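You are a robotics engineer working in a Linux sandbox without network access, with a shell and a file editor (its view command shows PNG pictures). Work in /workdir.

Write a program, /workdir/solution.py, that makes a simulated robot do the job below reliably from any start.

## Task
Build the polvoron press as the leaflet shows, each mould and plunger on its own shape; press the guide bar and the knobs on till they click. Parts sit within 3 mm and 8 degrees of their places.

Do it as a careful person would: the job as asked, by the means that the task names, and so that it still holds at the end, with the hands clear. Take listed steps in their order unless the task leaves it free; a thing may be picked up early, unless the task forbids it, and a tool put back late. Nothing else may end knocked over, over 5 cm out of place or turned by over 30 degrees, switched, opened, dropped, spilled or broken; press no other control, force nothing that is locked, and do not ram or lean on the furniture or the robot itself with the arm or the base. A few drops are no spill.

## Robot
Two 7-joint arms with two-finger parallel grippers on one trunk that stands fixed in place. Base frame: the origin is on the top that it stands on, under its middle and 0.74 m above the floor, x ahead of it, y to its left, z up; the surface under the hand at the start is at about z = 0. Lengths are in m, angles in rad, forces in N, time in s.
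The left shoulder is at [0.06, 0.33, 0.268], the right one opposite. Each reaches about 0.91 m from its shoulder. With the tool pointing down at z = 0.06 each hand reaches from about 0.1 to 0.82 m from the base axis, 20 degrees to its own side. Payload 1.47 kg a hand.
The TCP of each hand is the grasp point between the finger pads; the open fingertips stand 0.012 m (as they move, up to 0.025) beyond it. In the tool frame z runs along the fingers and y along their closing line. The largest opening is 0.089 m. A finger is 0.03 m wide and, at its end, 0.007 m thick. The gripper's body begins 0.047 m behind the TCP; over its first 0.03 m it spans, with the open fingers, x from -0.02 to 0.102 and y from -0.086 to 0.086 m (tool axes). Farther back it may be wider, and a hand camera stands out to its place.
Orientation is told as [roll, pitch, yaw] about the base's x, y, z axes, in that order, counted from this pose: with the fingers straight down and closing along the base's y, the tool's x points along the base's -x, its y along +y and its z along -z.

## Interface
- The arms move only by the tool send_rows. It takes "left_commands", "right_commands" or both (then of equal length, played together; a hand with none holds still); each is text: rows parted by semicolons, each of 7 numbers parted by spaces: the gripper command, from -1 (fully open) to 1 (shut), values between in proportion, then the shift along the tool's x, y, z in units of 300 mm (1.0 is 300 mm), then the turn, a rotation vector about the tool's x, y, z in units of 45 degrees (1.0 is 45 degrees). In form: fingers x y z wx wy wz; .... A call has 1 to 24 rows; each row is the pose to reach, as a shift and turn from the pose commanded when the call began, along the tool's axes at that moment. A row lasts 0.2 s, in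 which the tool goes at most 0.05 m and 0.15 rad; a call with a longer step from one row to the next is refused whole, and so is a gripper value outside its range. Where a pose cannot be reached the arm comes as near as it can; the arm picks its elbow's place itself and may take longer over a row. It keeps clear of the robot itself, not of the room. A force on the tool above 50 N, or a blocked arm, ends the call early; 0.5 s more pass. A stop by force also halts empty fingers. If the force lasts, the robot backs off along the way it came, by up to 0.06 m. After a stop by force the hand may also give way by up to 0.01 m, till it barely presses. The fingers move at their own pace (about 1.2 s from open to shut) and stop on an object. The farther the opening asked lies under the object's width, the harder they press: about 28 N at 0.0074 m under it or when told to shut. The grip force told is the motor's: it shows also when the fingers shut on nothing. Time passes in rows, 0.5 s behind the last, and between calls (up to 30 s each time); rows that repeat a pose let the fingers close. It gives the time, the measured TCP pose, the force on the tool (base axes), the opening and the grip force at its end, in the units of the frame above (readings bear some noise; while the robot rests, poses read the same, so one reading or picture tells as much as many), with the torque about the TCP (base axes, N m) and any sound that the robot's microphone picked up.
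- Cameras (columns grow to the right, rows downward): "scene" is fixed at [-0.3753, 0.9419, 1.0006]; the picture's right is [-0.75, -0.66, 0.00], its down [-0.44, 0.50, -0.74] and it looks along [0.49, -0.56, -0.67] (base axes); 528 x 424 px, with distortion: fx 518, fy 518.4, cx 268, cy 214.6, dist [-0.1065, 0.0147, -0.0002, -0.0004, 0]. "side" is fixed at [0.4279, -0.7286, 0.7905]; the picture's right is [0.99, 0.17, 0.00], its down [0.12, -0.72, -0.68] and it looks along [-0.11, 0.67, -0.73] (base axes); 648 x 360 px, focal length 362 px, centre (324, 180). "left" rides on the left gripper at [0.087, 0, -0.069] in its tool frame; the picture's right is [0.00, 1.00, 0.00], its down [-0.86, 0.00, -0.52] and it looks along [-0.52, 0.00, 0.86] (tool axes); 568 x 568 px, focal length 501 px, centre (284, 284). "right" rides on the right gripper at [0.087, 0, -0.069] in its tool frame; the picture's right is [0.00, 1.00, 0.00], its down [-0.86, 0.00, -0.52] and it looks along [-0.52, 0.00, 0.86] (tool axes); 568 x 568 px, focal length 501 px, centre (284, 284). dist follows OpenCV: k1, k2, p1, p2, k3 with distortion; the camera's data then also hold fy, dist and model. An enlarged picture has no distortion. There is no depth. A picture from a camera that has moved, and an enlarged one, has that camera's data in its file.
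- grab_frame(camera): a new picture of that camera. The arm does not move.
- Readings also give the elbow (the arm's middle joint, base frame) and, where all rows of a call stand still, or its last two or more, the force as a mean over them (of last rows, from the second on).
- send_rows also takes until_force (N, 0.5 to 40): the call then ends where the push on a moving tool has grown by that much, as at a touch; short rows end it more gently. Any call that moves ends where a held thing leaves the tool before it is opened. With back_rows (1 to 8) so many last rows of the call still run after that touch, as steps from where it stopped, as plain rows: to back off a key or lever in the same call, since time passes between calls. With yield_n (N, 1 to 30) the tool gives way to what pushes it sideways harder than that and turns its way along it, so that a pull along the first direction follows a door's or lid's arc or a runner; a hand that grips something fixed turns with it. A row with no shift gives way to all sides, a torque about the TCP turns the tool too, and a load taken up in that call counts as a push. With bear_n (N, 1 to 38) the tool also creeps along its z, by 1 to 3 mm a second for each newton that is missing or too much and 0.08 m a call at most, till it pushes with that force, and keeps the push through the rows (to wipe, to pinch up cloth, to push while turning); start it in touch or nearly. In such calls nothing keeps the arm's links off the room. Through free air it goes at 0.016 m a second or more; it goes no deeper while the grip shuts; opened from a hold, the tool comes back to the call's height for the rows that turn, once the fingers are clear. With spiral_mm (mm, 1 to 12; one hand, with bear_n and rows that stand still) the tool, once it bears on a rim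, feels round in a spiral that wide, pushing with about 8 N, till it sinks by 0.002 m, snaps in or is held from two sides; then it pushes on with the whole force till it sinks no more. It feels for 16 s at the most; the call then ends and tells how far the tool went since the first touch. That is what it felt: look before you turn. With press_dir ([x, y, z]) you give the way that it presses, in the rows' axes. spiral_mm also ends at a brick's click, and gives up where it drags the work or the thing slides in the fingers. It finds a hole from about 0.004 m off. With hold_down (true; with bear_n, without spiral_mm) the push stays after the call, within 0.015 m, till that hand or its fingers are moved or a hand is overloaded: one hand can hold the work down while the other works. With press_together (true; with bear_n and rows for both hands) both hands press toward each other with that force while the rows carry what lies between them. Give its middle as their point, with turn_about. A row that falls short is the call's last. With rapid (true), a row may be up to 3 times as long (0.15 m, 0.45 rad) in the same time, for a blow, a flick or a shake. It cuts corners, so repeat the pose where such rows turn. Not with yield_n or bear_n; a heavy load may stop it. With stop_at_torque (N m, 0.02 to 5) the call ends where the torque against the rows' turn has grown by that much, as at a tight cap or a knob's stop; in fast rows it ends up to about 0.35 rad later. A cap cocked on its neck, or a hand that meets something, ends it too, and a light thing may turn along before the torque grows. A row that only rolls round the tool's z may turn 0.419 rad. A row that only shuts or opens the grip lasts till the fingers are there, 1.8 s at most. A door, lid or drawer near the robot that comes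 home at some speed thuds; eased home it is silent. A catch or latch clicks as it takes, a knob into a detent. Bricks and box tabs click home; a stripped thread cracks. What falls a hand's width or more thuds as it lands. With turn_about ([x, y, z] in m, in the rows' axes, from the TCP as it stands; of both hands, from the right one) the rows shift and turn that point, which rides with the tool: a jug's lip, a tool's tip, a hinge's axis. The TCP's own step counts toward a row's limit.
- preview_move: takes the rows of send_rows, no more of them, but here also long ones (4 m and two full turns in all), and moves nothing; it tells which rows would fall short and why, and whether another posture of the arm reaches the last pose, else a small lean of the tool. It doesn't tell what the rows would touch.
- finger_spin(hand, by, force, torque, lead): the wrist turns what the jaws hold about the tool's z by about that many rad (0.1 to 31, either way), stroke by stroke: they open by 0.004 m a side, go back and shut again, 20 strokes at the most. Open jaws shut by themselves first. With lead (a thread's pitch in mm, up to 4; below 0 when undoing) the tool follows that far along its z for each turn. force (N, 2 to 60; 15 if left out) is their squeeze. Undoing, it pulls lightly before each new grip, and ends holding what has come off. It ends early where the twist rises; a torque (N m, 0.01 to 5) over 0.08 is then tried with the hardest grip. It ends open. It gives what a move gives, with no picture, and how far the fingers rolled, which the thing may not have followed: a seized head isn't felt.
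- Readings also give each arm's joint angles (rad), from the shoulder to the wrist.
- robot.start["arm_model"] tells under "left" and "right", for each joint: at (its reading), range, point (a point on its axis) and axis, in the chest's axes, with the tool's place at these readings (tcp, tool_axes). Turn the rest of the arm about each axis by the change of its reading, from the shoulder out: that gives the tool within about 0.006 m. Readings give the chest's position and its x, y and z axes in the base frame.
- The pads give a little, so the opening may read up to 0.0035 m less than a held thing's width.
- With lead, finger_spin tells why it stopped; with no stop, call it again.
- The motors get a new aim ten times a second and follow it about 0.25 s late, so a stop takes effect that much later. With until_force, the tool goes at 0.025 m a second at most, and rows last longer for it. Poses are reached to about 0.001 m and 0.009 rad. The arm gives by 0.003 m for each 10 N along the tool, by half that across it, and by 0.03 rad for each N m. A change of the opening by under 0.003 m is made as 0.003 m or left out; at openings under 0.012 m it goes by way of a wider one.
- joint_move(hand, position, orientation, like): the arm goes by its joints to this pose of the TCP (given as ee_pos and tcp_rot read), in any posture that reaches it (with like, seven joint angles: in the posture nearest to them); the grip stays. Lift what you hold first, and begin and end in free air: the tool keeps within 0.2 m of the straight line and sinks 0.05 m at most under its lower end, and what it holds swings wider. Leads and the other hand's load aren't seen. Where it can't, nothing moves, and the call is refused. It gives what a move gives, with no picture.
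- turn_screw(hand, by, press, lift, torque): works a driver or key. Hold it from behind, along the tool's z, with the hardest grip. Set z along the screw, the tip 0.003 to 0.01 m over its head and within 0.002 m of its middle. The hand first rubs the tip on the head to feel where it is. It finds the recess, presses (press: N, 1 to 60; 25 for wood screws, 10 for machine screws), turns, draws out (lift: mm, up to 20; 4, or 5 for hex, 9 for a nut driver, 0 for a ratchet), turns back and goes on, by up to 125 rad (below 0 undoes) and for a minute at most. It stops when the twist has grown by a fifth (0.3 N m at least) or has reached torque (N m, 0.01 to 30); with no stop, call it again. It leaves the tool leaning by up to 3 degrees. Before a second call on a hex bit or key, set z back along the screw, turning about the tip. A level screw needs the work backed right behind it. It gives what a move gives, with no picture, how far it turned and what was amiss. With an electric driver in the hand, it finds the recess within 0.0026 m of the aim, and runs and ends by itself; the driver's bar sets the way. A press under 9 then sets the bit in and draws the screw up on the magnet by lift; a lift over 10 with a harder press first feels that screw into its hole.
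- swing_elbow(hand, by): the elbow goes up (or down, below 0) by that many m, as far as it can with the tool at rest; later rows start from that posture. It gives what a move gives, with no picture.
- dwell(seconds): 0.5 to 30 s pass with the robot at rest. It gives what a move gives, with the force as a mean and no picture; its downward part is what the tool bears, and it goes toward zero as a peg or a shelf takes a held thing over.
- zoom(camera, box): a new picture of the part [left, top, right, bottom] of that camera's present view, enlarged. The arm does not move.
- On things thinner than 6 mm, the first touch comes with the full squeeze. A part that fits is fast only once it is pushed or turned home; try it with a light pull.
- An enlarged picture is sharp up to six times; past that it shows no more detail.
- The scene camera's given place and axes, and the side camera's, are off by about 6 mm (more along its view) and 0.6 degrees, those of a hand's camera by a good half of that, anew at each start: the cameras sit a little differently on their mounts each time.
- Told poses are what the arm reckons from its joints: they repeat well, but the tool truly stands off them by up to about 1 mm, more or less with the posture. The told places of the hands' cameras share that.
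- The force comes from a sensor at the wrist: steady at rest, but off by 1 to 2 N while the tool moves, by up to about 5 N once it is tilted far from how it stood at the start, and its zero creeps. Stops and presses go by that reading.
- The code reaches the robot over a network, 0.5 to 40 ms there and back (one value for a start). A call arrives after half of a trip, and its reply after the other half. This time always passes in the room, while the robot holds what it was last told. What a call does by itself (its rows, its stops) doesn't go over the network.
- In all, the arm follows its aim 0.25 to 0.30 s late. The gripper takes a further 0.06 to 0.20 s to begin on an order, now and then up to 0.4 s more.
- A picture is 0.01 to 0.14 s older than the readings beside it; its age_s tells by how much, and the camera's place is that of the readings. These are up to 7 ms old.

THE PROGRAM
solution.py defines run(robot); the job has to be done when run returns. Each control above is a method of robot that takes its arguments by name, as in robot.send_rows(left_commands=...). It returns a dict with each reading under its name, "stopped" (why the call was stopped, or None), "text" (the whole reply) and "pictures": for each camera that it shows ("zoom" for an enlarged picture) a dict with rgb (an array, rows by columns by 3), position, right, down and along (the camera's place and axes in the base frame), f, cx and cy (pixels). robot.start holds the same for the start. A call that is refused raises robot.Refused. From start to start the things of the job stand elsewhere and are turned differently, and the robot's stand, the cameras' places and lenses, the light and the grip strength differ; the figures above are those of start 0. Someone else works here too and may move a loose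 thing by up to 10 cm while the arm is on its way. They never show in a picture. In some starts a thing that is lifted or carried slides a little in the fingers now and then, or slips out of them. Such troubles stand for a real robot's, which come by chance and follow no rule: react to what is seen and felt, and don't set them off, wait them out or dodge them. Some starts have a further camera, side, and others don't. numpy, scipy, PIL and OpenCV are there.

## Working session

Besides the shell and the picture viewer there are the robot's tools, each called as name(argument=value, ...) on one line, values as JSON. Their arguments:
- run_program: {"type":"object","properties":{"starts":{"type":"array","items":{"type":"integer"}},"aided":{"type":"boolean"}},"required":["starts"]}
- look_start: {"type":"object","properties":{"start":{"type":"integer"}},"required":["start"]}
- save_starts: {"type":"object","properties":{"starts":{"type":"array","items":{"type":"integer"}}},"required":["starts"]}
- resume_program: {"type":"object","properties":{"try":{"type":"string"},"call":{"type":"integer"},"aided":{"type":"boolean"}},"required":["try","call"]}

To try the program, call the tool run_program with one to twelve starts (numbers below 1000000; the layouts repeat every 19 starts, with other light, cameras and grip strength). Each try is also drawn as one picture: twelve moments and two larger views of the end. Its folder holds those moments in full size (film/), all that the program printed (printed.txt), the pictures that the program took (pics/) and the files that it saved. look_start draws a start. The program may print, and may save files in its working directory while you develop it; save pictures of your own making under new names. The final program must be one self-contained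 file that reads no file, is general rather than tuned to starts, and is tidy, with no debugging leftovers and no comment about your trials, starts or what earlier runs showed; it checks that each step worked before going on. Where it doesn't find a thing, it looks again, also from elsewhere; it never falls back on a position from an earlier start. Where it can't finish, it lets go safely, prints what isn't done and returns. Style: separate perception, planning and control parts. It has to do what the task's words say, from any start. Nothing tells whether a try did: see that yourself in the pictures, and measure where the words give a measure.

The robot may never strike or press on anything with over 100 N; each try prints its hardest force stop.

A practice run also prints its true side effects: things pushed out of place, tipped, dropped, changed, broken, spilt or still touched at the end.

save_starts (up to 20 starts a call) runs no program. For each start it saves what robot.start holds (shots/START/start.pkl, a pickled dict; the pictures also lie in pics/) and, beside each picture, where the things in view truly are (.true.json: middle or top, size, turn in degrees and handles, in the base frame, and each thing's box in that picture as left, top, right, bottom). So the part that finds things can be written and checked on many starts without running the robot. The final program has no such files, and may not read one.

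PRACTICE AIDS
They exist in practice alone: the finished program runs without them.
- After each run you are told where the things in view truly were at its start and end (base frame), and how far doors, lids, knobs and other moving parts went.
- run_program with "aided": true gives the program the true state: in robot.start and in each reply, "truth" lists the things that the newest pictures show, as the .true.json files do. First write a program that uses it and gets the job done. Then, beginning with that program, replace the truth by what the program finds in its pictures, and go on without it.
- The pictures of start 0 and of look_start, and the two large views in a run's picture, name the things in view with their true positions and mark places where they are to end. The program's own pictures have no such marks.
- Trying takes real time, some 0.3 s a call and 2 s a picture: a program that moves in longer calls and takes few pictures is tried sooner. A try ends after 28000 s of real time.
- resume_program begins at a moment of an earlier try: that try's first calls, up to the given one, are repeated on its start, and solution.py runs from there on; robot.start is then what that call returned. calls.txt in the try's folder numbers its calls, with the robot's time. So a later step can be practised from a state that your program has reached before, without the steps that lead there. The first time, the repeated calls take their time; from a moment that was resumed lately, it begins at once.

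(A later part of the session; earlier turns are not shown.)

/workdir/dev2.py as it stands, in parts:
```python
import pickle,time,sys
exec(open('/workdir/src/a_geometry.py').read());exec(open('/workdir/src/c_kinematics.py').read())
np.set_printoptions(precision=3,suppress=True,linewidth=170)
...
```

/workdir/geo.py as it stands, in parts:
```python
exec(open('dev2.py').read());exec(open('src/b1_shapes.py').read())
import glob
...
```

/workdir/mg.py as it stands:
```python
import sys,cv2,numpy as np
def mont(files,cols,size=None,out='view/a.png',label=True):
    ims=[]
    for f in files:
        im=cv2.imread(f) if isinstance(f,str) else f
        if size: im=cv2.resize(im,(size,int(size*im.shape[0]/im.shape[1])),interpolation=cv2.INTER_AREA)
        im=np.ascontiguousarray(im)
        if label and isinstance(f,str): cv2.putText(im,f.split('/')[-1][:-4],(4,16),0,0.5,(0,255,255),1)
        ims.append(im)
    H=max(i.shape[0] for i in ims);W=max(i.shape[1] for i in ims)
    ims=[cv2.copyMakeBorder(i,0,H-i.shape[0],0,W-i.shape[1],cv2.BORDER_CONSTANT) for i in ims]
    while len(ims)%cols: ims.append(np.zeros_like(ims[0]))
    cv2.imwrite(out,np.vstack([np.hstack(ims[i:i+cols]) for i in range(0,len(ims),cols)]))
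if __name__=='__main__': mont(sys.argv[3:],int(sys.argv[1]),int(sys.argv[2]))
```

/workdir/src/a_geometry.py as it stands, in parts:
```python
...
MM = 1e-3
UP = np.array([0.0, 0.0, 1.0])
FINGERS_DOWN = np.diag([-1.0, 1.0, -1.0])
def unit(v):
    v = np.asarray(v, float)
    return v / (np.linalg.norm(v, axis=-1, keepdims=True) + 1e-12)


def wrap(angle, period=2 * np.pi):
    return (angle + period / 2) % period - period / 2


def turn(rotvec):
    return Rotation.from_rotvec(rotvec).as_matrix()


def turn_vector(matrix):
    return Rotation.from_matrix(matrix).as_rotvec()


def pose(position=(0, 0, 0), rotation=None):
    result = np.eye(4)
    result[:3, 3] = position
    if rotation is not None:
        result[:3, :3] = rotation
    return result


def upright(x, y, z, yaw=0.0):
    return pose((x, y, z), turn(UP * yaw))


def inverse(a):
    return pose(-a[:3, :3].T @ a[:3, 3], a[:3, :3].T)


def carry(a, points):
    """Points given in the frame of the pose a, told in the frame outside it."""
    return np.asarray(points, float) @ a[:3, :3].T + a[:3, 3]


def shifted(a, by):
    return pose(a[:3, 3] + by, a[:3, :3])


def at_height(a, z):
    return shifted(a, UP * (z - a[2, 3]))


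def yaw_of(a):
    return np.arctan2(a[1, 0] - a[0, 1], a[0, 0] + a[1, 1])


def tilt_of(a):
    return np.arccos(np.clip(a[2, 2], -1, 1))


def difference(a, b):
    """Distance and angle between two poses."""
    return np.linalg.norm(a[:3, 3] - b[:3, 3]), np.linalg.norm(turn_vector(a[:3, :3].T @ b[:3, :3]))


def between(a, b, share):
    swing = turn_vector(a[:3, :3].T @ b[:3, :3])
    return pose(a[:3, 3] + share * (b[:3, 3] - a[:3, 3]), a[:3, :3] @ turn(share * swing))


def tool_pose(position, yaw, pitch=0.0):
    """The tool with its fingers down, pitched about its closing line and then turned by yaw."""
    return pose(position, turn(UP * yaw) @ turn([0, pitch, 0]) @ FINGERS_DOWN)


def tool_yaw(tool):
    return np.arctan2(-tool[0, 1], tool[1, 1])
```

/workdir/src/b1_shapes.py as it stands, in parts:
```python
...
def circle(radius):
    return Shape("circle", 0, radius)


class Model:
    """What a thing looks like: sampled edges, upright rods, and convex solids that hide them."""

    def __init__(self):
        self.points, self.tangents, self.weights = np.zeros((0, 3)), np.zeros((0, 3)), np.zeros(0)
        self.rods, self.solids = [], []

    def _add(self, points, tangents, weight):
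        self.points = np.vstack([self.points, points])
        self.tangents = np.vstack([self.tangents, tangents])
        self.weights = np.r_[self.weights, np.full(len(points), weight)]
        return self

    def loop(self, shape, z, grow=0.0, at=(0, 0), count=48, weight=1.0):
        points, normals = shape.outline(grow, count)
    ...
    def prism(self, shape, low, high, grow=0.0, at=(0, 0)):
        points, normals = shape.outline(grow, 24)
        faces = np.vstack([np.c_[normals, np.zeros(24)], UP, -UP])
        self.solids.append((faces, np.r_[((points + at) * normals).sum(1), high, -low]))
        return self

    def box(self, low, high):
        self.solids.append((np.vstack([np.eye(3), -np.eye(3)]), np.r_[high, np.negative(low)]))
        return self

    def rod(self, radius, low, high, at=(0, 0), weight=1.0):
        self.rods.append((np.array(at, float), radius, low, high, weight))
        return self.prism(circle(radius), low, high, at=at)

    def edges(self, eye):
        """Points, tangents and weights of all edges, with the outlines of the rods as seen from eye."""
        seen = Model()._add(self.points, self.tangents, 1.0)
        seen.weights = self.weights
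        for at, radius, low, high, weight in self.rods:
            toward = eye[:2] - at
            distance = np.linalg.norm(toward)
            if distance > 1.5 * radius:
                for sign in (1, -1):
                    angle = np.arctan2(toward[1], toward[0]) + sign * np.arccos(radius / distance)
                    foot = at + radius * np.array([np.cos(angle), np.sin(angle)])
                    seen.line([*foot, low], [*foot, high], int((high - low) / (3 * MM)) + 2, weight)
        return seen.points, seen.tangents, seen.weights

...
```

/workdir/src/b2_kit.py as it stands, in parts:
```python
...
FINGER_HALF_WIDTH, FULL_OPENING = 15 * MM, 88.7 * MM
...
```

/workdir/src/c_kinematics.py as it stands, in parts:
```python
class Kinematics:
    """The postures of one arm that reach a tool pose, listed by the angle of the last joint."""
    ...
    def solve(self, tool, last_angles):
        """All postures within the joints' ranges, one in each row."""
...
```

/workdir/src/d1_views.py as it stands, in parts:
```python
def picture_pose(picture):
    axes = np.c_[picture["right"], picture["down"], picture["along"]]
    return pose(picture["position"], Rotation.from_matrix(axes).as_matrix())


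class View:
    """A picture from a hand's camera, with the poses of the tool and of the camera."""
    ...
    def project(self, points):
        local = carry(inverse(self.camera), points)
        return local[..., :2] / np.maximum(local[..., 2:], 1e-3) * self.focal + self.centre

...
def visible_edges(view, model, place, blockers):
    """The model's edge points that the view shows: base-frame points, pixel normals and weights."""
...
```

```bash
cd /workdir; python3 - <<'E'
import re
p='src/b1_shapes.py';s=open(p).read()
s=s.replace('''    """What a thing looks like: sampled edges, upright rods, and convex solids that hide them."""

    def __init__(self):
        self.points, self.tangents, self.weights = np.zeros((0, 3)), np.zeros((0, 3)), np.zeros(0)
        self.rods, self.solids = [], []
''','''    """A thing's form: sampled edges, upright rods, convex solids that hide them, and points on its skin."""

    def __init__(self):
        self.points, self.tangents, self.weights = np.zeros((0, 3)), np.zeros((0, 3)), np.zeros(0)
        self.rods, self.solids, self.skin = [], [], np.zeros((0, 3))
''')
s=s.replace('''        self.solids.append((faces, np.r_[((points + at) * normals).sum(1), high, -low]))
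        return self

    def box(self, low, high):
        self.solids.append((np.vstack([np.eye(3), -np.eye(3)]), np.r_[high, np.negative(low)]))
        return self
''','''        self.solids.append((faces, np.r_[((points + at) * normals).sum(1), high, -low]))
        ring = points[::2 if shape.inradius > 10 * MM else 4] + at
        self.skin = np.vstack([self.skin, *(np.c_[ring, np.full(len(ring), z)] for z in spaced(low, high, 13 * MM))])
        return self

    def box(self, low, high, spacing=13 * MM):
        self.solids.append((np.vstack([np.eye(3), -np.eye(3)]), np.r_[high, np.negative(low)]))
        grid = np.meshgrid(*(spaced(a, b, spacing) for a, b in zip(low, high)))
        self.skin = np.vstack([self.skin, np.stack(grid, -1).reshape(-1, 3)])
        return self

    def include(self, other, place):
        """Adds another model that stands upright at a place in this one's frame."""
        rotation, shift = place[:3, :3], place[:3, 3]
        self._add(carry(place, other.points), other.tangents @ rotation.T, other.weights)
        self.rods += [(rotation[:2, :2] @ at + shift[:2], radius, low + shift[2], high + shift[2], weight)
                      for at, radius, low, high, weight in other.rods]
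        self.solids += [(faces @ rotation.T, offsets + faces @ rotation.T @ shift) for faces, offsets in other.solids]
        self.skin = np.vstack([self.skin, carry(place, other.skin)])
        return self
''')
s=s.replace('''        seen = Model()._add(self.points, self.tangents, 1.0)
        seen.weights = self.weights
''','''        seen = Model()._add(self.points, self.tangents, self.weights)
''')
s=s.replace("np.r_[self.weights, np.full(len(points), weight)]","np.r_[self.weights, np.ones(len(points)) * weight]")
open(p,'w').write(s)
p='src/a_geometry.py';s=open(p).read()
s=s.replace('''def turn(rotvec):''','''def spaced(low, high, spacing):
    return np.linspace(low, high, int(np.ceil((high - low) / spacing - 1e-6)) + 1)


def turn(rotvec):''')
open(p,'w').write(s)
E
cat > src/e1_motion.py <<'E'
def best_posture(kinematics, tool):
    """The easiest posture for a tool pose and its strain; (None, inf) where there is no natural one."""
    q = kinematics.solve(tool, np.linspace(-2.9, 2.9, 88))
    if len(q):
        margins = np.minimum(q - kinematics.limits[:, 0], kinematics.limits[:, 1] - q)
        strain = (np.maximum(0.4 - margins, 0) ** 2).sum(1) * 25 + q[:, 2] ** 2 + q[:, 4] ** 2 + 0.1 * q[:, 0] ** 2
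        strain += 10 * np.maximum(0.8 - q[:, 3], 0) ** 2
        if strain.min() < 6:
            return q[strain.argmin()], strain.min()
    return None, np.inf


def route(kinematics, start, goal, wrist_turn):
    """Poses along a line that skirts the arm's own base, while the last joint turns by about wrist_turn."""
    shares = np.linspace(0, 1, 21)
    line = start[:3, 3] + np.outer(shares, goal[:3, 3] - start[:3, 3])
    spokes = line[:, :2] - kinematics.shoulder[:2]
    radii, bearings = np.linalg.norm(spokes, axis=1), np.unwrap(np.arctan2(spokes[:, 1], spokes[:, 0]))
    least = np.interp(shares, [0, 1], np.minimum(radii[[0, -1]], 0.28))
    line[:, :2] = kinematics.shoulder[:2] + unit(spokes) * np.maximum(radii, least)[:, None]

    first, last = tool_yaw(start), tool_yaw(goal)
    expected = -np.sign(kinematics.axes[6] @ kinematics.tool[:3, 2]) * wrist_turn
    winding = expected + wrap(last - first - (bearings[-1] - bearings[0]) - expected)
    leans = upright(0, 0, 0, -first) @ start, upright(0, 0, 0, -last) @ goal
    yaws = first + bearings - bearings[0] + shares * winding
    return [pose(point, turn(UP * yaw) @ between(*leans, share)[:3, :3])
            for point, yaw, share in zip(line, yaws, shares)]


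def paced(path, step, swing):
    """Evenly timed poses along the path, at most step and swing apart; the path's start is left out."""
    gaps = np.array([difference(a, b) for a, b in zip(path, path[1:])])
    clock = np.r_[0, np.cumsum(np.max(gaps / [step, swing], axis=1) + 1e-9)]
    places = np.interp(np.linspace(0, clock[-1], int(np.ceil(clock[-1])) + 1)[1:], clock, np.arange(len(path)))
    legs = np.minimum(places.astype(int), len(path) - 2)
    return [between(path[leg], path[leg + 1], place - leg) for leg, place in zip(legs, places)]


def viewing_pose(target, distance, yaw, pitch):
    """The tool pose whose camera has the target in the middle of its picture."""
    tool = tool_pose((0, 0, 0), yaw, pitch)
    camera = tool @ CAMERA_MOUNT
    return shifted(tool, target - distance * camera[:3, 2] - camera[:3, 3])


def plan_look(kinematics, posture_now, target, distance, reach_aside):
    """A tool pose that looks steeply down at the target, with the hand at most reach_aside from the middle."""
    options = []
    for yaw, pitch in itertools.product(np.arange(16) * np.pi / 8, (CAMERA_TILT, 0.3, 0.05, -0.2)):
        tool = viewing_pose(target, distance, yaw, pitch)
        hand = np.array([tool[:3, 3], carry(tool, CAMERA_MOUNT[:3, 3]), carry(tool, [0, 0, -0.25])])
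        if np.abs(hand[:, 1]).max() < reach_aside and hand[:, 0].max() < 0.52 and tool[2, 3] > 0.17:
            posture, strain = best_posture(kinematics, tool)
            if posture is not None:
                travel = np.abs(posture - posture_now).max()
                options.append((strain + 3 * (pitch - CAMERA_TILT) ** 2 + 0.15 * travel, tool))
    return min(options, key=lambda option: option[0])[1] if options else None
E
cat > src/f1_arm.py <<'E'
ROW_STEP, ROW_SWING, ROWS_PER_CALL = 0.048, 0.145, 24
TRAVEL_Z = 0.2


class Arm:
    """One arm with its gripper and its camera. aim is where the tool was last sent, or last seen to be."""

    def __init__(self, robot, side):
        self.robot, self.side, self.reply = robot, side, robot.start
        self.kinematics = Kinematics(robot.start["arm_model"][side], np.array(robot.start["chest position"]))
        self.mount, self.fingers = CAMERA_MOUNT, -1.0
        self.focal = float(robot.start["pictures"][side]["f"])
        self.picture_size = np.array(robot.start["pictures"][side]["rgb"].shape[1::-1])
        self.aim = self.measured()
        self.at_rest = True

    def reading(self, name):
        return np.array(self.reply[f"{self.side}_{name}"], float)

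    def measured(self):
        return pose(self.reading("ee_pos"), Rotation.from_euler("xyz", self.reading("tcp_rot")).as_matrix() @ FINGERS_DOWN)

    @property
    def posture(self):
        return self.reading("joint angles")

    @property
    def opening(self):
        return float(self.reading("width"))

    def _commands(self, poses):
        steps = [inverse(self.aim) @ p for p in poses]
        rows = [[self.fingers, *(s[:3, 3] / 0.3), *(turn_vector(s[:3, :3]) / (np.pi / 4))] for s in steps]
        return {f"{self.side}_commands": ";".join(" ".join(f"{v:.5f}" for v in row) for row in rows)}

    def play(self, poses, **options):
        """Sends the poses as rows; tells whether the last one was reached without a stop."""
        for first in range(0, len(poses), ROWS_PER_CALL):
            rows = poses[first:first + ROWS_PER_CALL]
            self.reply, self.at_rest = self.robot.send_rows(**self._commands(rows), **options), False
            distance, angle = difference(rows[-1], self.measured())
            if self.reply["stopped"] or distance > 6 * MM or angle > 0.05:
                self.aim = self.measured()
                return False
            self.aim = rows[-1]
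        return True

    def follow(self, path, step=ROW_STEP, **options):
        return self.play(paced([self.aim, *path], step, ROW_SWING), **options)

    def move(self, goal, step=ROW_STEP, **options):
        return self.follow([goal], step, **options)

    def can_follow(self, path):
        try:
            return not any("fall short" in key for key in self.robot.preview_move(**self._commands(path)))
        except self.robot.Refused:
            return False

    def open_to(self, opening):
        self.fingers = float(np.clip(1 - 2 * opening / FULL_OPENING, -1, 1))
        self.play([self.aim])

    def rest(self, seconds=0.5):
        self.reply, self.at_rest = self.robot.dwell(seconds=seconds), True

    def travel(self, goal):
        """Goes to the goal by way of the free air above everything on the table."""
        if self.aim[2, 3] < TRAVEL_Z - 5 * MM:
            self.move(at_height(self.aim, TRAVEL_Z))
        above = at_height(goal, max(goal[2, 3], TRAVEL_Z))
        posture, _ = best_posture(self.kinematics, above)
        if posture is None:
            return False
        try:
            angles = Rotation.from_matrix(above[:3, :3] @ FINGERS_DOWN).as_euler("xyz")
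            self.reply = self.robot.joint_move(hand=self.side, position=above[:3, 3].tolist(),
                                               orientation=angles.tolist(), like=posture.tolist())
            self.aim, self.at_rest = above, False
            if self.reply["stopped"] or difference(above, self.measured())[0] > 6 * MM:
                self.aim = self.measured()
                return False
        except self.robot.Refused:
            if not self.follow(route(self.kinematics, self.aim, above, posture[6] - self.posture[6])):
                return False
        return goal[2, 3] >= TRAVEL_Z or self.move(goal)

    def look(self, at=None, radius=0.04):
        """A picture from the hand's camera: the whole one, or enlarged around a point."""
        if not self.at_rest:
            self.rest()
        if at is None:
            picture = self.robot.grab_frame(camera=self.side)["pictures"][self.side]
        else:
            point = carry(inverse(self.aim @ self.mount), at)
            scale = self.focal / max(point[2], 0.02)
            half = int(np.clip(radius * scale, self.picture_size.min() / 11.8, self.picture_size.min() / 2 - 1))
            middle = np.clip(point[:2] * scale + self.picture_size / 2, half, self.picture_size - half).astype(int)
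            box = [int(v) for v in (*(middle - half), *(middle + half))]
            picture = self.robot.zoom(camera=self.side, box=box)["pictures"]["zoom"]
        self.aim = picture_pose(picture) @ inverse(CAMERA_MOUNT)
        return View(picture, self.aim, self.mount, self.opening)
E
cat >> src/b2_kit.py <<'E'


CAMERA_TILT = np.arcsin(0.517)
CAMERA_MOUNT = pose((87 * MM, 0, -69.4 * MM), turn([0, -CAMERA_TILT, 0]) @ turn(UP * np.pi / 2))
E
cat > dev4.py <<'E'
import pickle,time,sys,glob,json
for _f in sorted(glob.glob('/workdir/src/*.py')): exec(compile(open(_f).read(),_f,'exec'))
np.set_printoptions(precision=3,suppress=True,linewidth=170)
def draw(v,items,blockers=()):
    im=v.rgb[:,:,::-1].copy()
    for M,P in items:
        for u in v.project(visible_edges(v,M,P,blockers)[0]): cv2.circle(im,tuple(np.round(u*16).astype(int)),14,(0,255,0),-1,cv2.LINE_AA,4)
    return im
def desc(P): return f'{np.round(P[:3,3]*1000,2)} yaw {np.degrees(yaw_of(P)):.2f} tilt {np.degrees(tilt_of(P)):.2f}'
def saveview(name,v,extra=None):
    cv2.imwrite(name+'.png',v.rgb[:,:,::-1])
    pickle.dump(dict(tool=v.tool,camera=v.camera,opening=v.opening,f=v.focal,c=v.centre,extra=extra),open(name+'.pkl','wb'))
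def loadview(name):
    d=pickle.load(open(name+'.pkl','rb'))
    v=View(dict(rgb=cv2.imread(name+'.png')[:,:,::-1],f=d['f'],cx=d['c'][0]+0.5,cy=d['c'][1]+0.5),d['tool'],inverse(d['tool'])@d['camera'],d['opening']);v.extra=d['extra']
    return v
def truth(s):
    out={}
    for f in glob.glob(f'/workdir/shots/{s%19}/**/*.true.json',recursive=True):
        d=json.load(open(f))
        for t in (d if isinstance(d,list) else d.get('things',d)): out[t['name']]=t
    return out
E
cat > t6.py <<'E'
exec(open('/workdir/dev4.py').read())
print(CAMERA_MOUNT)
st=pickle.load(open('shots/0/start.pkl','rb'))
K=Kinematics(st['arm_model']['left'],np.array(st['chest position']))
for t in [(0.32,0.3),(0.32,0),(0.3,0.55),(0.12,0.14),(0.1,0.55)]:
    t0=time.time();T=plan_look(K,np.array(st['left_joint angles']),np.array([*t,0]),0.45,0.38)
    print(t,None if T is None else (T[:3,3],np.degrees(tool_yaw(T)),(T@CAMERA_MOUNT)[:3,2],best_posture(K,T)),time.time()-t0)
E
python3 t6.py
```

```text
[[ 0.    -0.856 -0.517  0.087]
 [ 1.     0.     0.     0.   ]
 [ 0.    -0.517  0.856 -0.069]
 [ 0.     0.     0.     1.   ]]
(0.32, 0.3) (array([0.347, 0.273, 0.346]), np.float64(-45.00000000000002), array([-0., -0., -1.]), (array([ 0.275, -0.218,  0.098,  1.933, -0.204,  1.922,  2.7  ]), np.float64(0.1108977483484015))) 0.04426407814025879
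(0.32, 0) (array([0.293, 0.027, 0.346]), np.float64(135.0), array([ 0., -0., -1.]), (array([ 0.87 , -0.75 ,  0.068,  2.542, -0.04 ,  0.811,  0.167]), np.float64(0.08189805332819548))) 0.06814455986022949
(0.3, 0.55) (array([0.379, 0.36 , 0.281]), np.float64(112.5), array([-0.259,  0.625, -0.736]), (array([ 0.027, -0.478,  0.009,  2.337, -0.182,  1.37 , -1.1  ]), np.float64(0.03311405700801919))) 0.006900787353515625
(0.12, 0.14) (array([0.093, 0.167, 0.346]), np.float64(135.0), array([ 0., -0., -1.]), (array([ 1.143, -1.615,  0.28 ,  2.716,  0.069,  1.533,  0.433]), np.float64(0.21412365166677028))) 0.07173466682434082
(0.1, 0.55) (array([0.179, 0.36 , 0.281]), np.float64(112.5), array([-0.259,  0.625, -0.736]), (array([-0.058, -1.285,  0.088,  2.707, -0.105,  1.788, -1.233]), np.float64(0.019166715353679652))) 0.006356477737426758
```

```bash
cd /workdir; cat > solution.py <<'E'
exec(open('/workdir/dev4.py').read())
def run(robot):
    A={s:Arm(robot,s) for s in('left','right')}
    T={t['name']:t for t in robot.start['truth']}
    class Spy:
        def __getattr__(s,n):
            f=getattr(robot,n)
            if n in('Refused','start'): return f
            def g(**k):
                try: r=f(**k)
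                except robot.Refused as e: print('REFUSED',n,e);raise
                T.update({t['name']:t for t in r.get('truth',[])});return r
            return g
    for a in A.values(): a.robot=Spy()
    n=0
    for side,x,y in [('right',.32,.3),('left',.32,.3),('left',.32,0),('left',.12,.12),('left',.25,.55),('right',.12,.12),('right',.25,.55)]:
        a=A[side];sg=1 if side=='left' else -1
        G=plan_look(a.kinematics,a.posture,np.array([x,sg*y,0]),0.45,0.38)
        ok=a.travel(G)
        if not ok: print('fail',side,x,y)
        saveview(f's{n}',a.look(),dict(side=side));n+=1
    pickle.dump(T,open('truth.pkl','wb'))
E
```

```text
(no output)
```

run_program(starts=[21,25,27,29,31,34,37], aided=true)

```text
start 21: the program ran to its end; ended at 23 s after 21 calls; force stops 0; side effects: none; picture: runs/008_start21/film.png
truly, at the start (base frame, m): press bed middle [0.342, -0.103, 0.055], turned -92.0 degrees; round mould middle [0.478, 0.128, 0.016], turned 59.0 degrees; round plunger middle [0.46, -0.42, 0.043], turned -105.0 degrees; square mould middle [0.216, 0.055, 0.012], turned 26.0 degrees; square plunger middle [0.483, -0.244, 0.039], turned -161.0 degrees; oval mould middle [0.355, 0.208, 0.016], turned -53.0 degrees; oval plunger middle [0.175, -0.299, 0.039], turned 155.0 degrees; triangular mould middle [0.34, 0.107, 0.016], turned 77.0 degrees; triangular plunger middle [0.244, -0.436, 0.043], turned 16.0 degrees; six-sided mould middle [0.239, 0.197, 0.016], turned -124.0 degrees; six-sided plunger middle [0.394, -0.326, 0.043], turned 67.0 degrees; red knob middle [0.411, 0.288, 0.014], turned -90.0 degrees; blue knob middle [0.097, 0.2, 0.01], turned 47.0 degrees; yellow knob middle [0.467, 0.288, 0.014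], turned -90.0 degrees; green knob middle [0.299, 0.288, 0.014], turned -90.0 degrees; purple knob middle [0.355, 0.288, 0.014], turned -90.0 degrees
truly, at the end (base frame, m): press bed middle [0.342, -0.103, 0.055], turned -92.0 degrees; round mould middle [0.478, 0.128, 0.016], turned 59.0 degrees; round plunger middle [0.46, -0.42, 0.043], turned -105.0 degrees; square mould middle [0.216, 0.055, 0.012], turned 26.0 degrees; square plunger middle [0.483, -0.244, 0.039], turned -161.0 degrees; oval mould middle [0.355, 0.208, 0.016], turned -53.0 degrees; oval plunger middle [0.175, -0.299, 0.039], turned 155.0 degrees; triangular mould middle [0.34, 0.107, 0.016], turned 77.0 degrees; triangular plunger middle [0.244, -0.436, 0.043], turned 16.0 degrees; six-sided mould middle [0.239, 0.197, 0.016], turned -124.0 degrees; six-sided plunger middle [0.394, -0.326, 0.043], turned 67.0 degrees; red knob middle [0.411, 0.288, 0.014], turned -90.0 degrees; blue knob middle [0.097, 0.2, 0.01], turned 47.0 degrees; yellow knob middle [0.467, 0.288, 0.014], turned -90.0 degrees; green knob middle [0.299, 0.288, 0.014], turned -90.0 degrees; purple knob middle [0.355, 0.288, 0.014], turned -90.0 degrees

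start 25: the program ran to its end; ended at 28 s after 22 calls; force stops 0; side effects: none; picture: runs/008_start25/film.png
truly, at the start (base frame, m): press bed middle [0.361, -0.009, 0.055], turned -88.0 degrees; round mould middle [0.254, 0.207, 0.016], turned 158.0 degrees; round plunger middle [0.249, -0.337, 0.043], turned 162.0 degrees; square mould middle [0.217, 0.272, 0.016], turned 175.0 degrees; square plunger middle [0.311, -0.23, 0.043], turned -116.0 degrees; oval mould middle [0.453, 0.229, 0.016], turned -67.0 degrees; oval plunger middle [0.142, -0.229, 0.039], turned -38.0 degrees; triangular mould middle [0.383, 0.235, 0.016], turned -46.0 degrees; triangular plunger middle [0.375, -0.327, 0.043], turned 143.0 degrees; six-sided mould middle [0.305, 0.31, 0.016], turned -75.0 degrees; six-sided plunger middle [0.402, -0.267, 0.043], turned -85.0 degrees; red knob middle [0.411, 0.388, 0.014], turned -90.0 degrees; blue knob middle [0.22, 0.353, 0.014], turned -32.0 degrees; yellow knob middle [0.467, 0.388, 0.014], turned -90.0 degrees; green knob middle [0.299, 0.388, 0.014], turned -90.0 degrees; purple knob middle [0.355, 0.388, 0.014], turned -90.0 degrees
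truly, at the end (base frame, m): press bed middle [0.361, -0.009, 0.055], turned -88.0 degrees; round mould middle [0.254, 0.207, 0.016], turned 158.0 degrees; round plunger middle [0.249, -0.337, 0.043], turned 162.0 degrees; square mould middle [0.217, 0.272, 0.016], turned 175.0 degrees; square plunger middle [0.311, -0.23, 0.043], turned -116.0 degrees; oval mould middle [0.453, 0.229, 0.016], turned -67.0 degrees; oval plunger middle [0.142, -0.229, 0.039], turned -38.0 degrees; triangular mould middle [0.383, 0.235, 0.016], turned -46.0 degrees; triangular plunger middle [0.375, -0.327, 0.043], turned 143.0 degrees; six-sided mould middle [0.305, 0.31, 0.016], turned -75.0 degrees; six-sided plunger middle [0.402, -0.267, 0.043], turned -85.0 degrees; red knob middle [0.411, 0.388, 0.014], turned -90.0 degrees; blue knob middle [0.22, 0.353, 0.014], turned -32.0 degrees; yellow knob middle [0.467, 0.388, 0.014], turned -90.0 degrees; green knob middle [0.299, 0.388, 0.014], turned -90.0 degrees; purple knob middle [0.355, 0.388, 0.014], turned -90.0 degrees
REFUSED joint_move it found no way there; nothing moved
fail right 0.25 0.55

start 27: the program ran to its end; ended at 23 s after 22 calls; force stops 0; side effects: none; picture: runs/008_start27/film.png
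truly, at the start (base frame, m): press bed middle [0.319, -0.144, 0.055], turned -5.0 degrees; round mould middle [0.446, 0.118, 0.016], turned 39.0 degrees; round plunger middle [0.314, -0.421, 0.043], turned 44.0 degrees; square mould middle [0.321, 0.122, 0.016], turned -103.0 degrees; square plunger middle [0.473, -0.307, 0.043], turned 1.0 degrees; oval mould middle [0.438, 0.221, 0.016], turned 111.0 degrees; oval plunger middle [0.296, -0.361, 0.043], turned 149.0 degrees; triangular mould middle [0.295, 0.029, 0.012], turned -134.0 degrees; triangular plunger middle [0.475, -0.408, 0.043], turned -10.0 degrees; six-sided mould middle [0.274, 0.216, 0.016], turned 43.0 degrees; six-sided plunger middle [0.395, -0.361, 0.043], turned 27.0 degrees; red knob middle [0.411, 0.288, 0.014], turned -90.0 degrees; blue knob middle [0.083, 0.217, 0.01], turned -119.0 degrees; yellow knob middle [0.467, 0.288, 0.014], turned -90.0 degrees; green knob middle [0.299, 0.288, 0.014], turned -90.0 degrees; purple knob middle [0.355, 0.288, 0.014], turned -90.0 degrees
truly, at the end (base frame, m): press bed middle [0.319, -0.144, 0.055], turned -5.0 degrees; round mould middle [0.446, 0.118, 0.016], turned 39.0 degrees; round plunger middle [0.314, -0.421, 0.043], turned 44.0 degrees; square mould middle [0.321, 0.122, 0.016], turned -103.0 degrees; square plunger middle [0.473, -0.307, 0.043], turned 1.0 degrees; oval mould middle [0.438, 0.221, 0.016], turned 111.0 degrees; oval plunger middle [0.296, -0.361, 0.043], turned 149.0 degrees; triangular mould middle [0.295, 0.029, 0.012], turned -134.0 degrees; triangular plunger middle [0.475, -0.408, 0.043], turned -10.0 degrees; six-sided mould middle [0.274, 0.216, 0.016], turned 43.0 degrees; six-sided plunger middle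 [0.395, -0.361, 0.043], turned 27.0 degrees; red knob middle [0.411, 0.288, 0.014], turned -90.0 degrees; blue knob middle [0.083, 0.217, 0.01], turned -119.0 degrees; yellow knob middle [0.467, 0.288, 0.014], turned -90.0 degrees; green knob middle [0.299, 0.288, 0.014], turned -90.0 degrees; purple knob middle [0.355, 0.288, 0.014], turned -90.0 degrees
REFUSED joint_move it found no way there; nothing moved
fail right 0.25 0.55

start 29: the program ran to its end; ended at 25 s after 22 calls; force stops 0; side effects: none; picture: runs/008_start29/film.png
truly, at the start (base frame, m): press bed middle [0.328, -0.226, 0.055], turned 176.0 degrees; round mould middle [0.43, 0.009, 0.016], turned -122.0 degrees; round plunger middle [0.302, -0.493, 0.043], turned 170.0 degrees; square mould middle [0.297, 0.09, 0.016], turned 147.0 degrees; square plunger middle [0.352, -0.429, 0.043], turned 122.0 degrees; oval mould middle [0.225, 0.111, 0.016], turned 128.0 degrees; oval plunger middle [0.212, -0.464, 0.043], turned -133.0 degrees; triangular mould middle [0.407, 0.119, 0.016], turned -119.0 degrees; triangular plunger middle [0.418, -0.466, 0.043], turned 46.0 degrees; six-sided mould middle [0.353, 0.014, 0.016], turned -25.0 degrees; six-sided plunger middle [0.485, -0.346, 0.039], turned -76.0 degrees; red knob middle [0.411, 0.188, 0.014], turned -90.0 degrees; blue knob middle [0.085, 0.197, 0.01], turned 80.0 degrees; yellow knob middle [0.467, 0.188, 0.014], turned -90.0 degrees; green knob middle [0.299, 0.188, 0.014], turned -90.0 degrees; purple knob middle [0.355, 0.188, 0.014], turned -90.0 degrees
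truly, at the end (base frame, m): press bed middle [0.328, -0.226, 0.055], turned 176.0 degrees; round mould middle [0.43, 0.009, 0.016], turned -122.0 degrees; round plunger middle [0.302, -0.493, 0.043], turned 170.0 degrees; square mould middle [0.297, 0.09, 0.016], turned 147.0 degrees; square plunger middle [0.352, -0.429, 0.043], turned 122.0 degrees; oval mould middle [0.225, 0.111, 0.016], turned 128.0 degrees; oval plunger middle [0.212, -0.464, 0.043], turned -133.0 degrees; triangular mould middle [0.407, 0.119, 0.016], turned -119.0 degrees; triangular plunger middle [0.418, -0.466, 0.043], turned 46.0 degrees; six-sided mould middle [0.353, 0.014, 0.016], turned -25.0 degrees; six-sided plunger middle [0.485, -0.346, 0.039], turned -76.0 degrees; red knob middle [0.411, 0.188, 0.014], turned -90.0 degrees; blue knob middle [0.085, 0.197, 0.01], turned 80.0 degrees; yellow knob middle [0.467, 0.188, 0.014], turned -90.0 degrees; green knob middle [0.299, 0.188, 0.014], turned -90.0 degrees; purple knob middle [0.355, 0.188, 0.014], turned -90.0 degrees
REFUSED joint_move it found no way there; nothing moved
fail left 0.25 0.55

start 31: the program ran to its end; ended at 25 s after 23 calls; force stops 0; side effects: none; picture: runs/008_start31/film.png
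truly, at the start (base frame, m): press bed middle [0.329, -0.047, 0.055], turned 2.0 degrees; round mould middle [0.427, 0.122, 0.016], turned 102.0 degrees; round plunger middle [0.217, -0.243, 0.039], turned -13.0 degrees; square mould middle [0.371, 0.207, 0.016], turned -14.0 degrees; square plunger middle [0.331, -0.322, 0.043], turned -123.0 degrees; oval mould middle [0.474, 0.204, 0.016], turned 63.0 degrees; oval plunger middle [0.249, -0.307, 0.043], turned -110.0 degrees; triangular mould middle [0.341, 0.115, 0.016], turned 61.0 degrees; triangular plunger middle [0.339, -0.412, 0.043], turned 138.0 degrees; six-sided mould middle [0.237, 0.229, 0.016], turned -158.0 degrees; six-sided plunger middle [0.449, -0.248, 0.039], turned 155.0 degrees; red knob middle [0.411, 0.288, 0.014], turned -90.0 degrees; blue knob middle [0.076, 0.189, 0.01], turned 179.0 degrees; yellow knob middle [0.467, 0.288, 0.014], turned -90.0 degrees; green knob middle [0.299, 0.288, 0.014], turned -90.0 degrees; purple knob middle [0.355, 0.288, 0.014], turned -90.0 degrees
truly, at the end (base frame, m): press bed middle [0.329, -0.047, 0.055], turned 2.0 degrees; round mould middle [0.427, 0.122, 0.016], turned 102.0 degrees; round plunger middle [0.217, -0.243, 0.039], turned -13.0 degrees; square mould middle [0.371, 0.207, 0.016], turned -14.0 degrees; square plunger middle [0.331, -0.322, 0.043], turned -123.0 degrees; oval mould middle [0.474, 0.204, 0.016], turned 63.0 degrees; oval plunger middle [0.249, -0.307, 0.043], turned -110.0 degrees; triangular mould middle [0.341, 0.115, 0.016], turned 61.0 degrees; triangular plunger middle [0.339, -0.412, 0.043], turned 138.0 degrees; six-sided mould middle [0.237, 0.229, 0.016], turned -158.0 degrees; six-sided plunger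 middle [0.449, -0.248, 0.039], turned 155.0 degrees; red knob middle [0.411, 0.288, 0.014], turned -90.0 degrees; blue knob middle [0.076, 0.189, 0.01], turned 179.0 degrees; yellow knob middle [0.467, 0.288, 0.014], turned -90.0 degrees; green knob middle [0.299, 0.288, 0.014], turned -90.0 degrees; purple knob middle [0.355, 0.288, 0.014], turned -90.0 degrees
REFUSED joint_move it found no way there; nothing moved
fail left 0.25 0.55
REFUSED joint_move it found no way there; nothing moved
fail right 0.25 0.55

start 34: the program ran to its end; ended at 25 s after 22 calls; force stops 0; side effects: none; picture: runs/008_start34/film.png
truly, at the start (base frame, m): press bed middle [0.285, -0.105, 0.055], turned 74.0 degrees; round mould middle [0.433, 0.181, 0.016], turned -158.0 degrees; round plunger middle [0.287, -0.401, 0.043], turned 3.0 degrees; square mould middle [0.197, 0.207, 0.016], turned 109.0 degrees; square plunger middle [0.408, -0.419, 0.043], turned 49.0 degrees; oval mould middle [0.355, 0.21, 0.016], turned -30.0 degrees; oval plunger middle [0.201, -0.319, 0.043], turned 109.0 degrees; triangular mould middle [0.36, 0.107, 0.016], turned -74.0 degrees; triangular plunger middle [0.348, -0.409, 0.043], turned 156.0 degrees; six-sided mould middle [0.279, 0.221, 0.016], turned -74.0 degrees; six-sided plunger middle [0.301, -0.316, 0.043], turned -85.0 degrees; red knob middle [0.361, 0.288, 0.014], turned -90.0 degrees; blue knob middle [0.121, 0.177, 0.01], turned 29.0 degrees; yellow knob middle [0.417, 0.288, 0.014], turned -90.0 degrees; green knob middle [0.249, 0.288, 0.014], turned -90.0 degrees; purple knob middle [0.305, 0.288, 0.014], turned -90.0 degrees
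truly, at the end (base frame, m): press bed middle [0.285, -0.105, 0.055], turned 74.0 degrees; round mould middle [0.433, 0.181, 0.016], turned -158.0 degrees; round plunger middle [0.287, -0.401, 0.043], turned 3.0 degrees; square mould middle [0.197, 0.207, 0.016], turned 109.0 degrees; square plunger middle [0.408, -0.419, 0.043], turned 49.0 degrees; oval mould middle [0.355, 0.21, 0.016], turned -30.0 degrees; oval plunger middle [0.201, -0.319, 0.043], turned 109.0 degrees; triangular mould middle [0.36, 0.107, 0.016], turned -74.0 degrees; triangular plunger middle [0.348, -0.409, 0.043], turned 156.0 degrees; six-sided mould middle [0.279, 0.221, 0.016], turned -74.0 degrees; six-sided plunger middle [0.301, -0.316, 0.043], turned -85.0 degrees; red knob middle [0.361, 0.288, 0.014], turned -90.0 degrees; blue knob middle [0.121, 0.177, 0.01], turned 29.0 degrees; yellow knob middle [0.417, 0.288, 0.014], turned -90.0 degrees; green knob middle [0.249, 0.288, 0.014], turned -90.0 degrees; purple knob middle [0.305, 0.288, 0.014], turned -90.0 degrees
REFUSED joint_move it found no way there; nothing moved
fail right 0.25 0.55

start 37: the program ran to its end; ended at 26 s after 22 calls; force stops 0; side effects: none; picture: runs/008_start37/film.png
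truly, at the start (base frame, m): press bed middle [0.316, -0.052, 0.055], turned -80.0 degrees; round mould middle [0.294, 0.183, 0.016], turned 61.0 degrees; round plunger middle [0.298, -0.364, 0.043], turned -69.0 degrees; square mould middle [0.16, 0.097, 0.012], turned -100.0 degrees; square plunger middle [0.436, -0.3, 0.043], turned -11.0 degrees; oval mould middle [0.273, 0.27, 0.016], turned 46.0 degrees; oval plunger middle [0.206, -0.378, 0.043], turned -24.0 degrees; triangular mould middle [0.424, 0.272, 0.016], turned -59.0 degrees; triangular plunger middle [0.189, -0.207, 0.039], turned 39.0 degrees; six-sided mould middle [0.184, 0.171, 0.016], turned -88.0 degrees; six-sided plunger middle [0.439, -0.194, 0.039], turned 27.0 degrees; red knob middle [0.361, 0.338, 0.014], turned -90.0 degrees; blue knob middle [0.161, 0.282, 0.014], turned 121.0 degrees; yellow knob middle [0.417, 0.338, 0.014], turned -90.0 degrees; green knob middle [0.249, 0.338, 0.014], turned -90.0 degrees; purple knob middle [0.305, 0.338, 0.014], turned -90.0 degrees
truly, at the end (base frame, m): press bed middle [0.316, -0.052, 0.055], turned -80.0 degrees; round mould middle [0.294, 0.183, 0.016], turned 61.0 degrees; round plunger middle [0.298, -0.364, 0.043], turned -69.0 degrees; square mould middle [0.16, 0.097, 0.012], turned -100.0 degrees; square plunger middle [0.436, -0.3, 0.043], turned -11.0 degrees; oval mould middle [0.273, 0.27, 0.016], turned 46.0 degrees; oval plunger middle [0.206, -0.378, 0.043], turned -24.0 degrees; triangular mould middle [0.424, 0.272, 0.016], turned -59.0 degrees; triangular plunger middle [0.189, -0.207, 0.039], turned 39.0 degrees; six-sided mould middle [0.184, 0.171, 0.016], turned -88.0 degrees; six-sided plunger middle [0.439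, -0.194, 0.039], turned 27.0 degrees; red knob middle [0.361, 0.338, 0.014], turned -90.0 degrees; blue knob middle [0.161, 0.282, 0.014], turned 121.0 degrees; yellow knob middle [0.417, 0.338, 0.014], turned -90.0 degrees; green knob middle [0.249, 0.338, 0.014], turned -90.0 degrees; purple knob middle [0.305, 0.338, 0.014], turned -90.0 degrees
REFUSED joint_move it found no way there; nothing moved
fail right 0.25 0.55
```

```bash
cd /workdir; ls runs; python3 mg.py 4 380 runs/008_start21/s?.png runs/009_start25/s?.png
```

```text
002_start0
003_start0
004_start0
005_start0
006_start0
007_start0
008_start21
008_start25
008_start27
008_start29
008_start31
008_start34
008_start37[ WARN:0@0.059] global loadsave.cpp:275 findDecoder imread_('runs/009_start25/s?.png'): can't open/read file: check file path/integrity
Traceback (most recent call last):
  File "/workdir/mg.py", line 14, in <module>
    if __name__=='__main__': mont(sys.argv[3:],int(sys.argv[1]),int(sys.argv[2]))
                             ~~~~^^^^^^^^^^^^^^^^^^^^^^^^^^^^^^^^^^^^^^^^^^^^^^^^
  File "/workdir/mg.py", line 6, in mont
    if size: im=cv2.resize(im,(size,int(size*im.shape[0]/im.shape[1])),interpolation=cv2.INTER_AREA)
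                                             ^^^^^^^^
AttributeError: 'NoneType' object has no attribute 'shape'
```

```bash
cd /workdir; python3 mg.py 4 380 runs/008_start21/s?.png runs/008_start31/s?.png; cut -c1-260 runs/008_start31/calls.txt; python3 -c "
exec(open('dev4.py').read())
for i in range(7):
    v=loadview(f'runs/008_start31/s{i}');print(i,v.tool[:3,3],np.degrees(tool_yaw(v.tool)),v.tool[:3,2])"
```

```text
1 1.7 s joint_move
2 2.7 s dwell
3 2.7 s grab_frame
4 4.6 s joint_move
5 5.7 s dwell
6 5.7 s grab_frame
7 7.5 s joint_move
8 8.6 s dwell
9 8.6 s grab_frame
10 10.4 s joint_move
11 11.5 s dwell
12 11.5 s grab_frame
13 15.8 s send_rows
14 16.9 s dwell
15 16.9 s grab_frame
16 18.5 s joint_move
17 19.6 s dwell
18 19.6 s grab_frame
19 23.6 s send_rows
20 24.6 s dwell
21 24.7 s grab_frame
0 [ 0.277 -0.283  0.345] -22.532582602181723 [-0.272  0.113 -0.956]
1 [0.277 0.282 0.345] 22.310746903186875 [-0.277 -0.114 -0.954]
2 [ 0.358 -0.     0.345] -0.017278064817000217 [-0.519  0.001 -0.855]
3 [0.155 0.105 0.345] -22.440925285326024 [-0.478  0.196 -0.856]
4 [0.176 0.355 0.283] 64.30929895050296 [ 0.079  0.163 -0.983]
5 [ 0.156 -0.106  0.346] 22.60047502889745 [-0.477 -0.199 -0.856]
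6 [ 0.175 -0.355  0.282] -64.24335581667515 [ 0.076 -0.162 -0.984]
```

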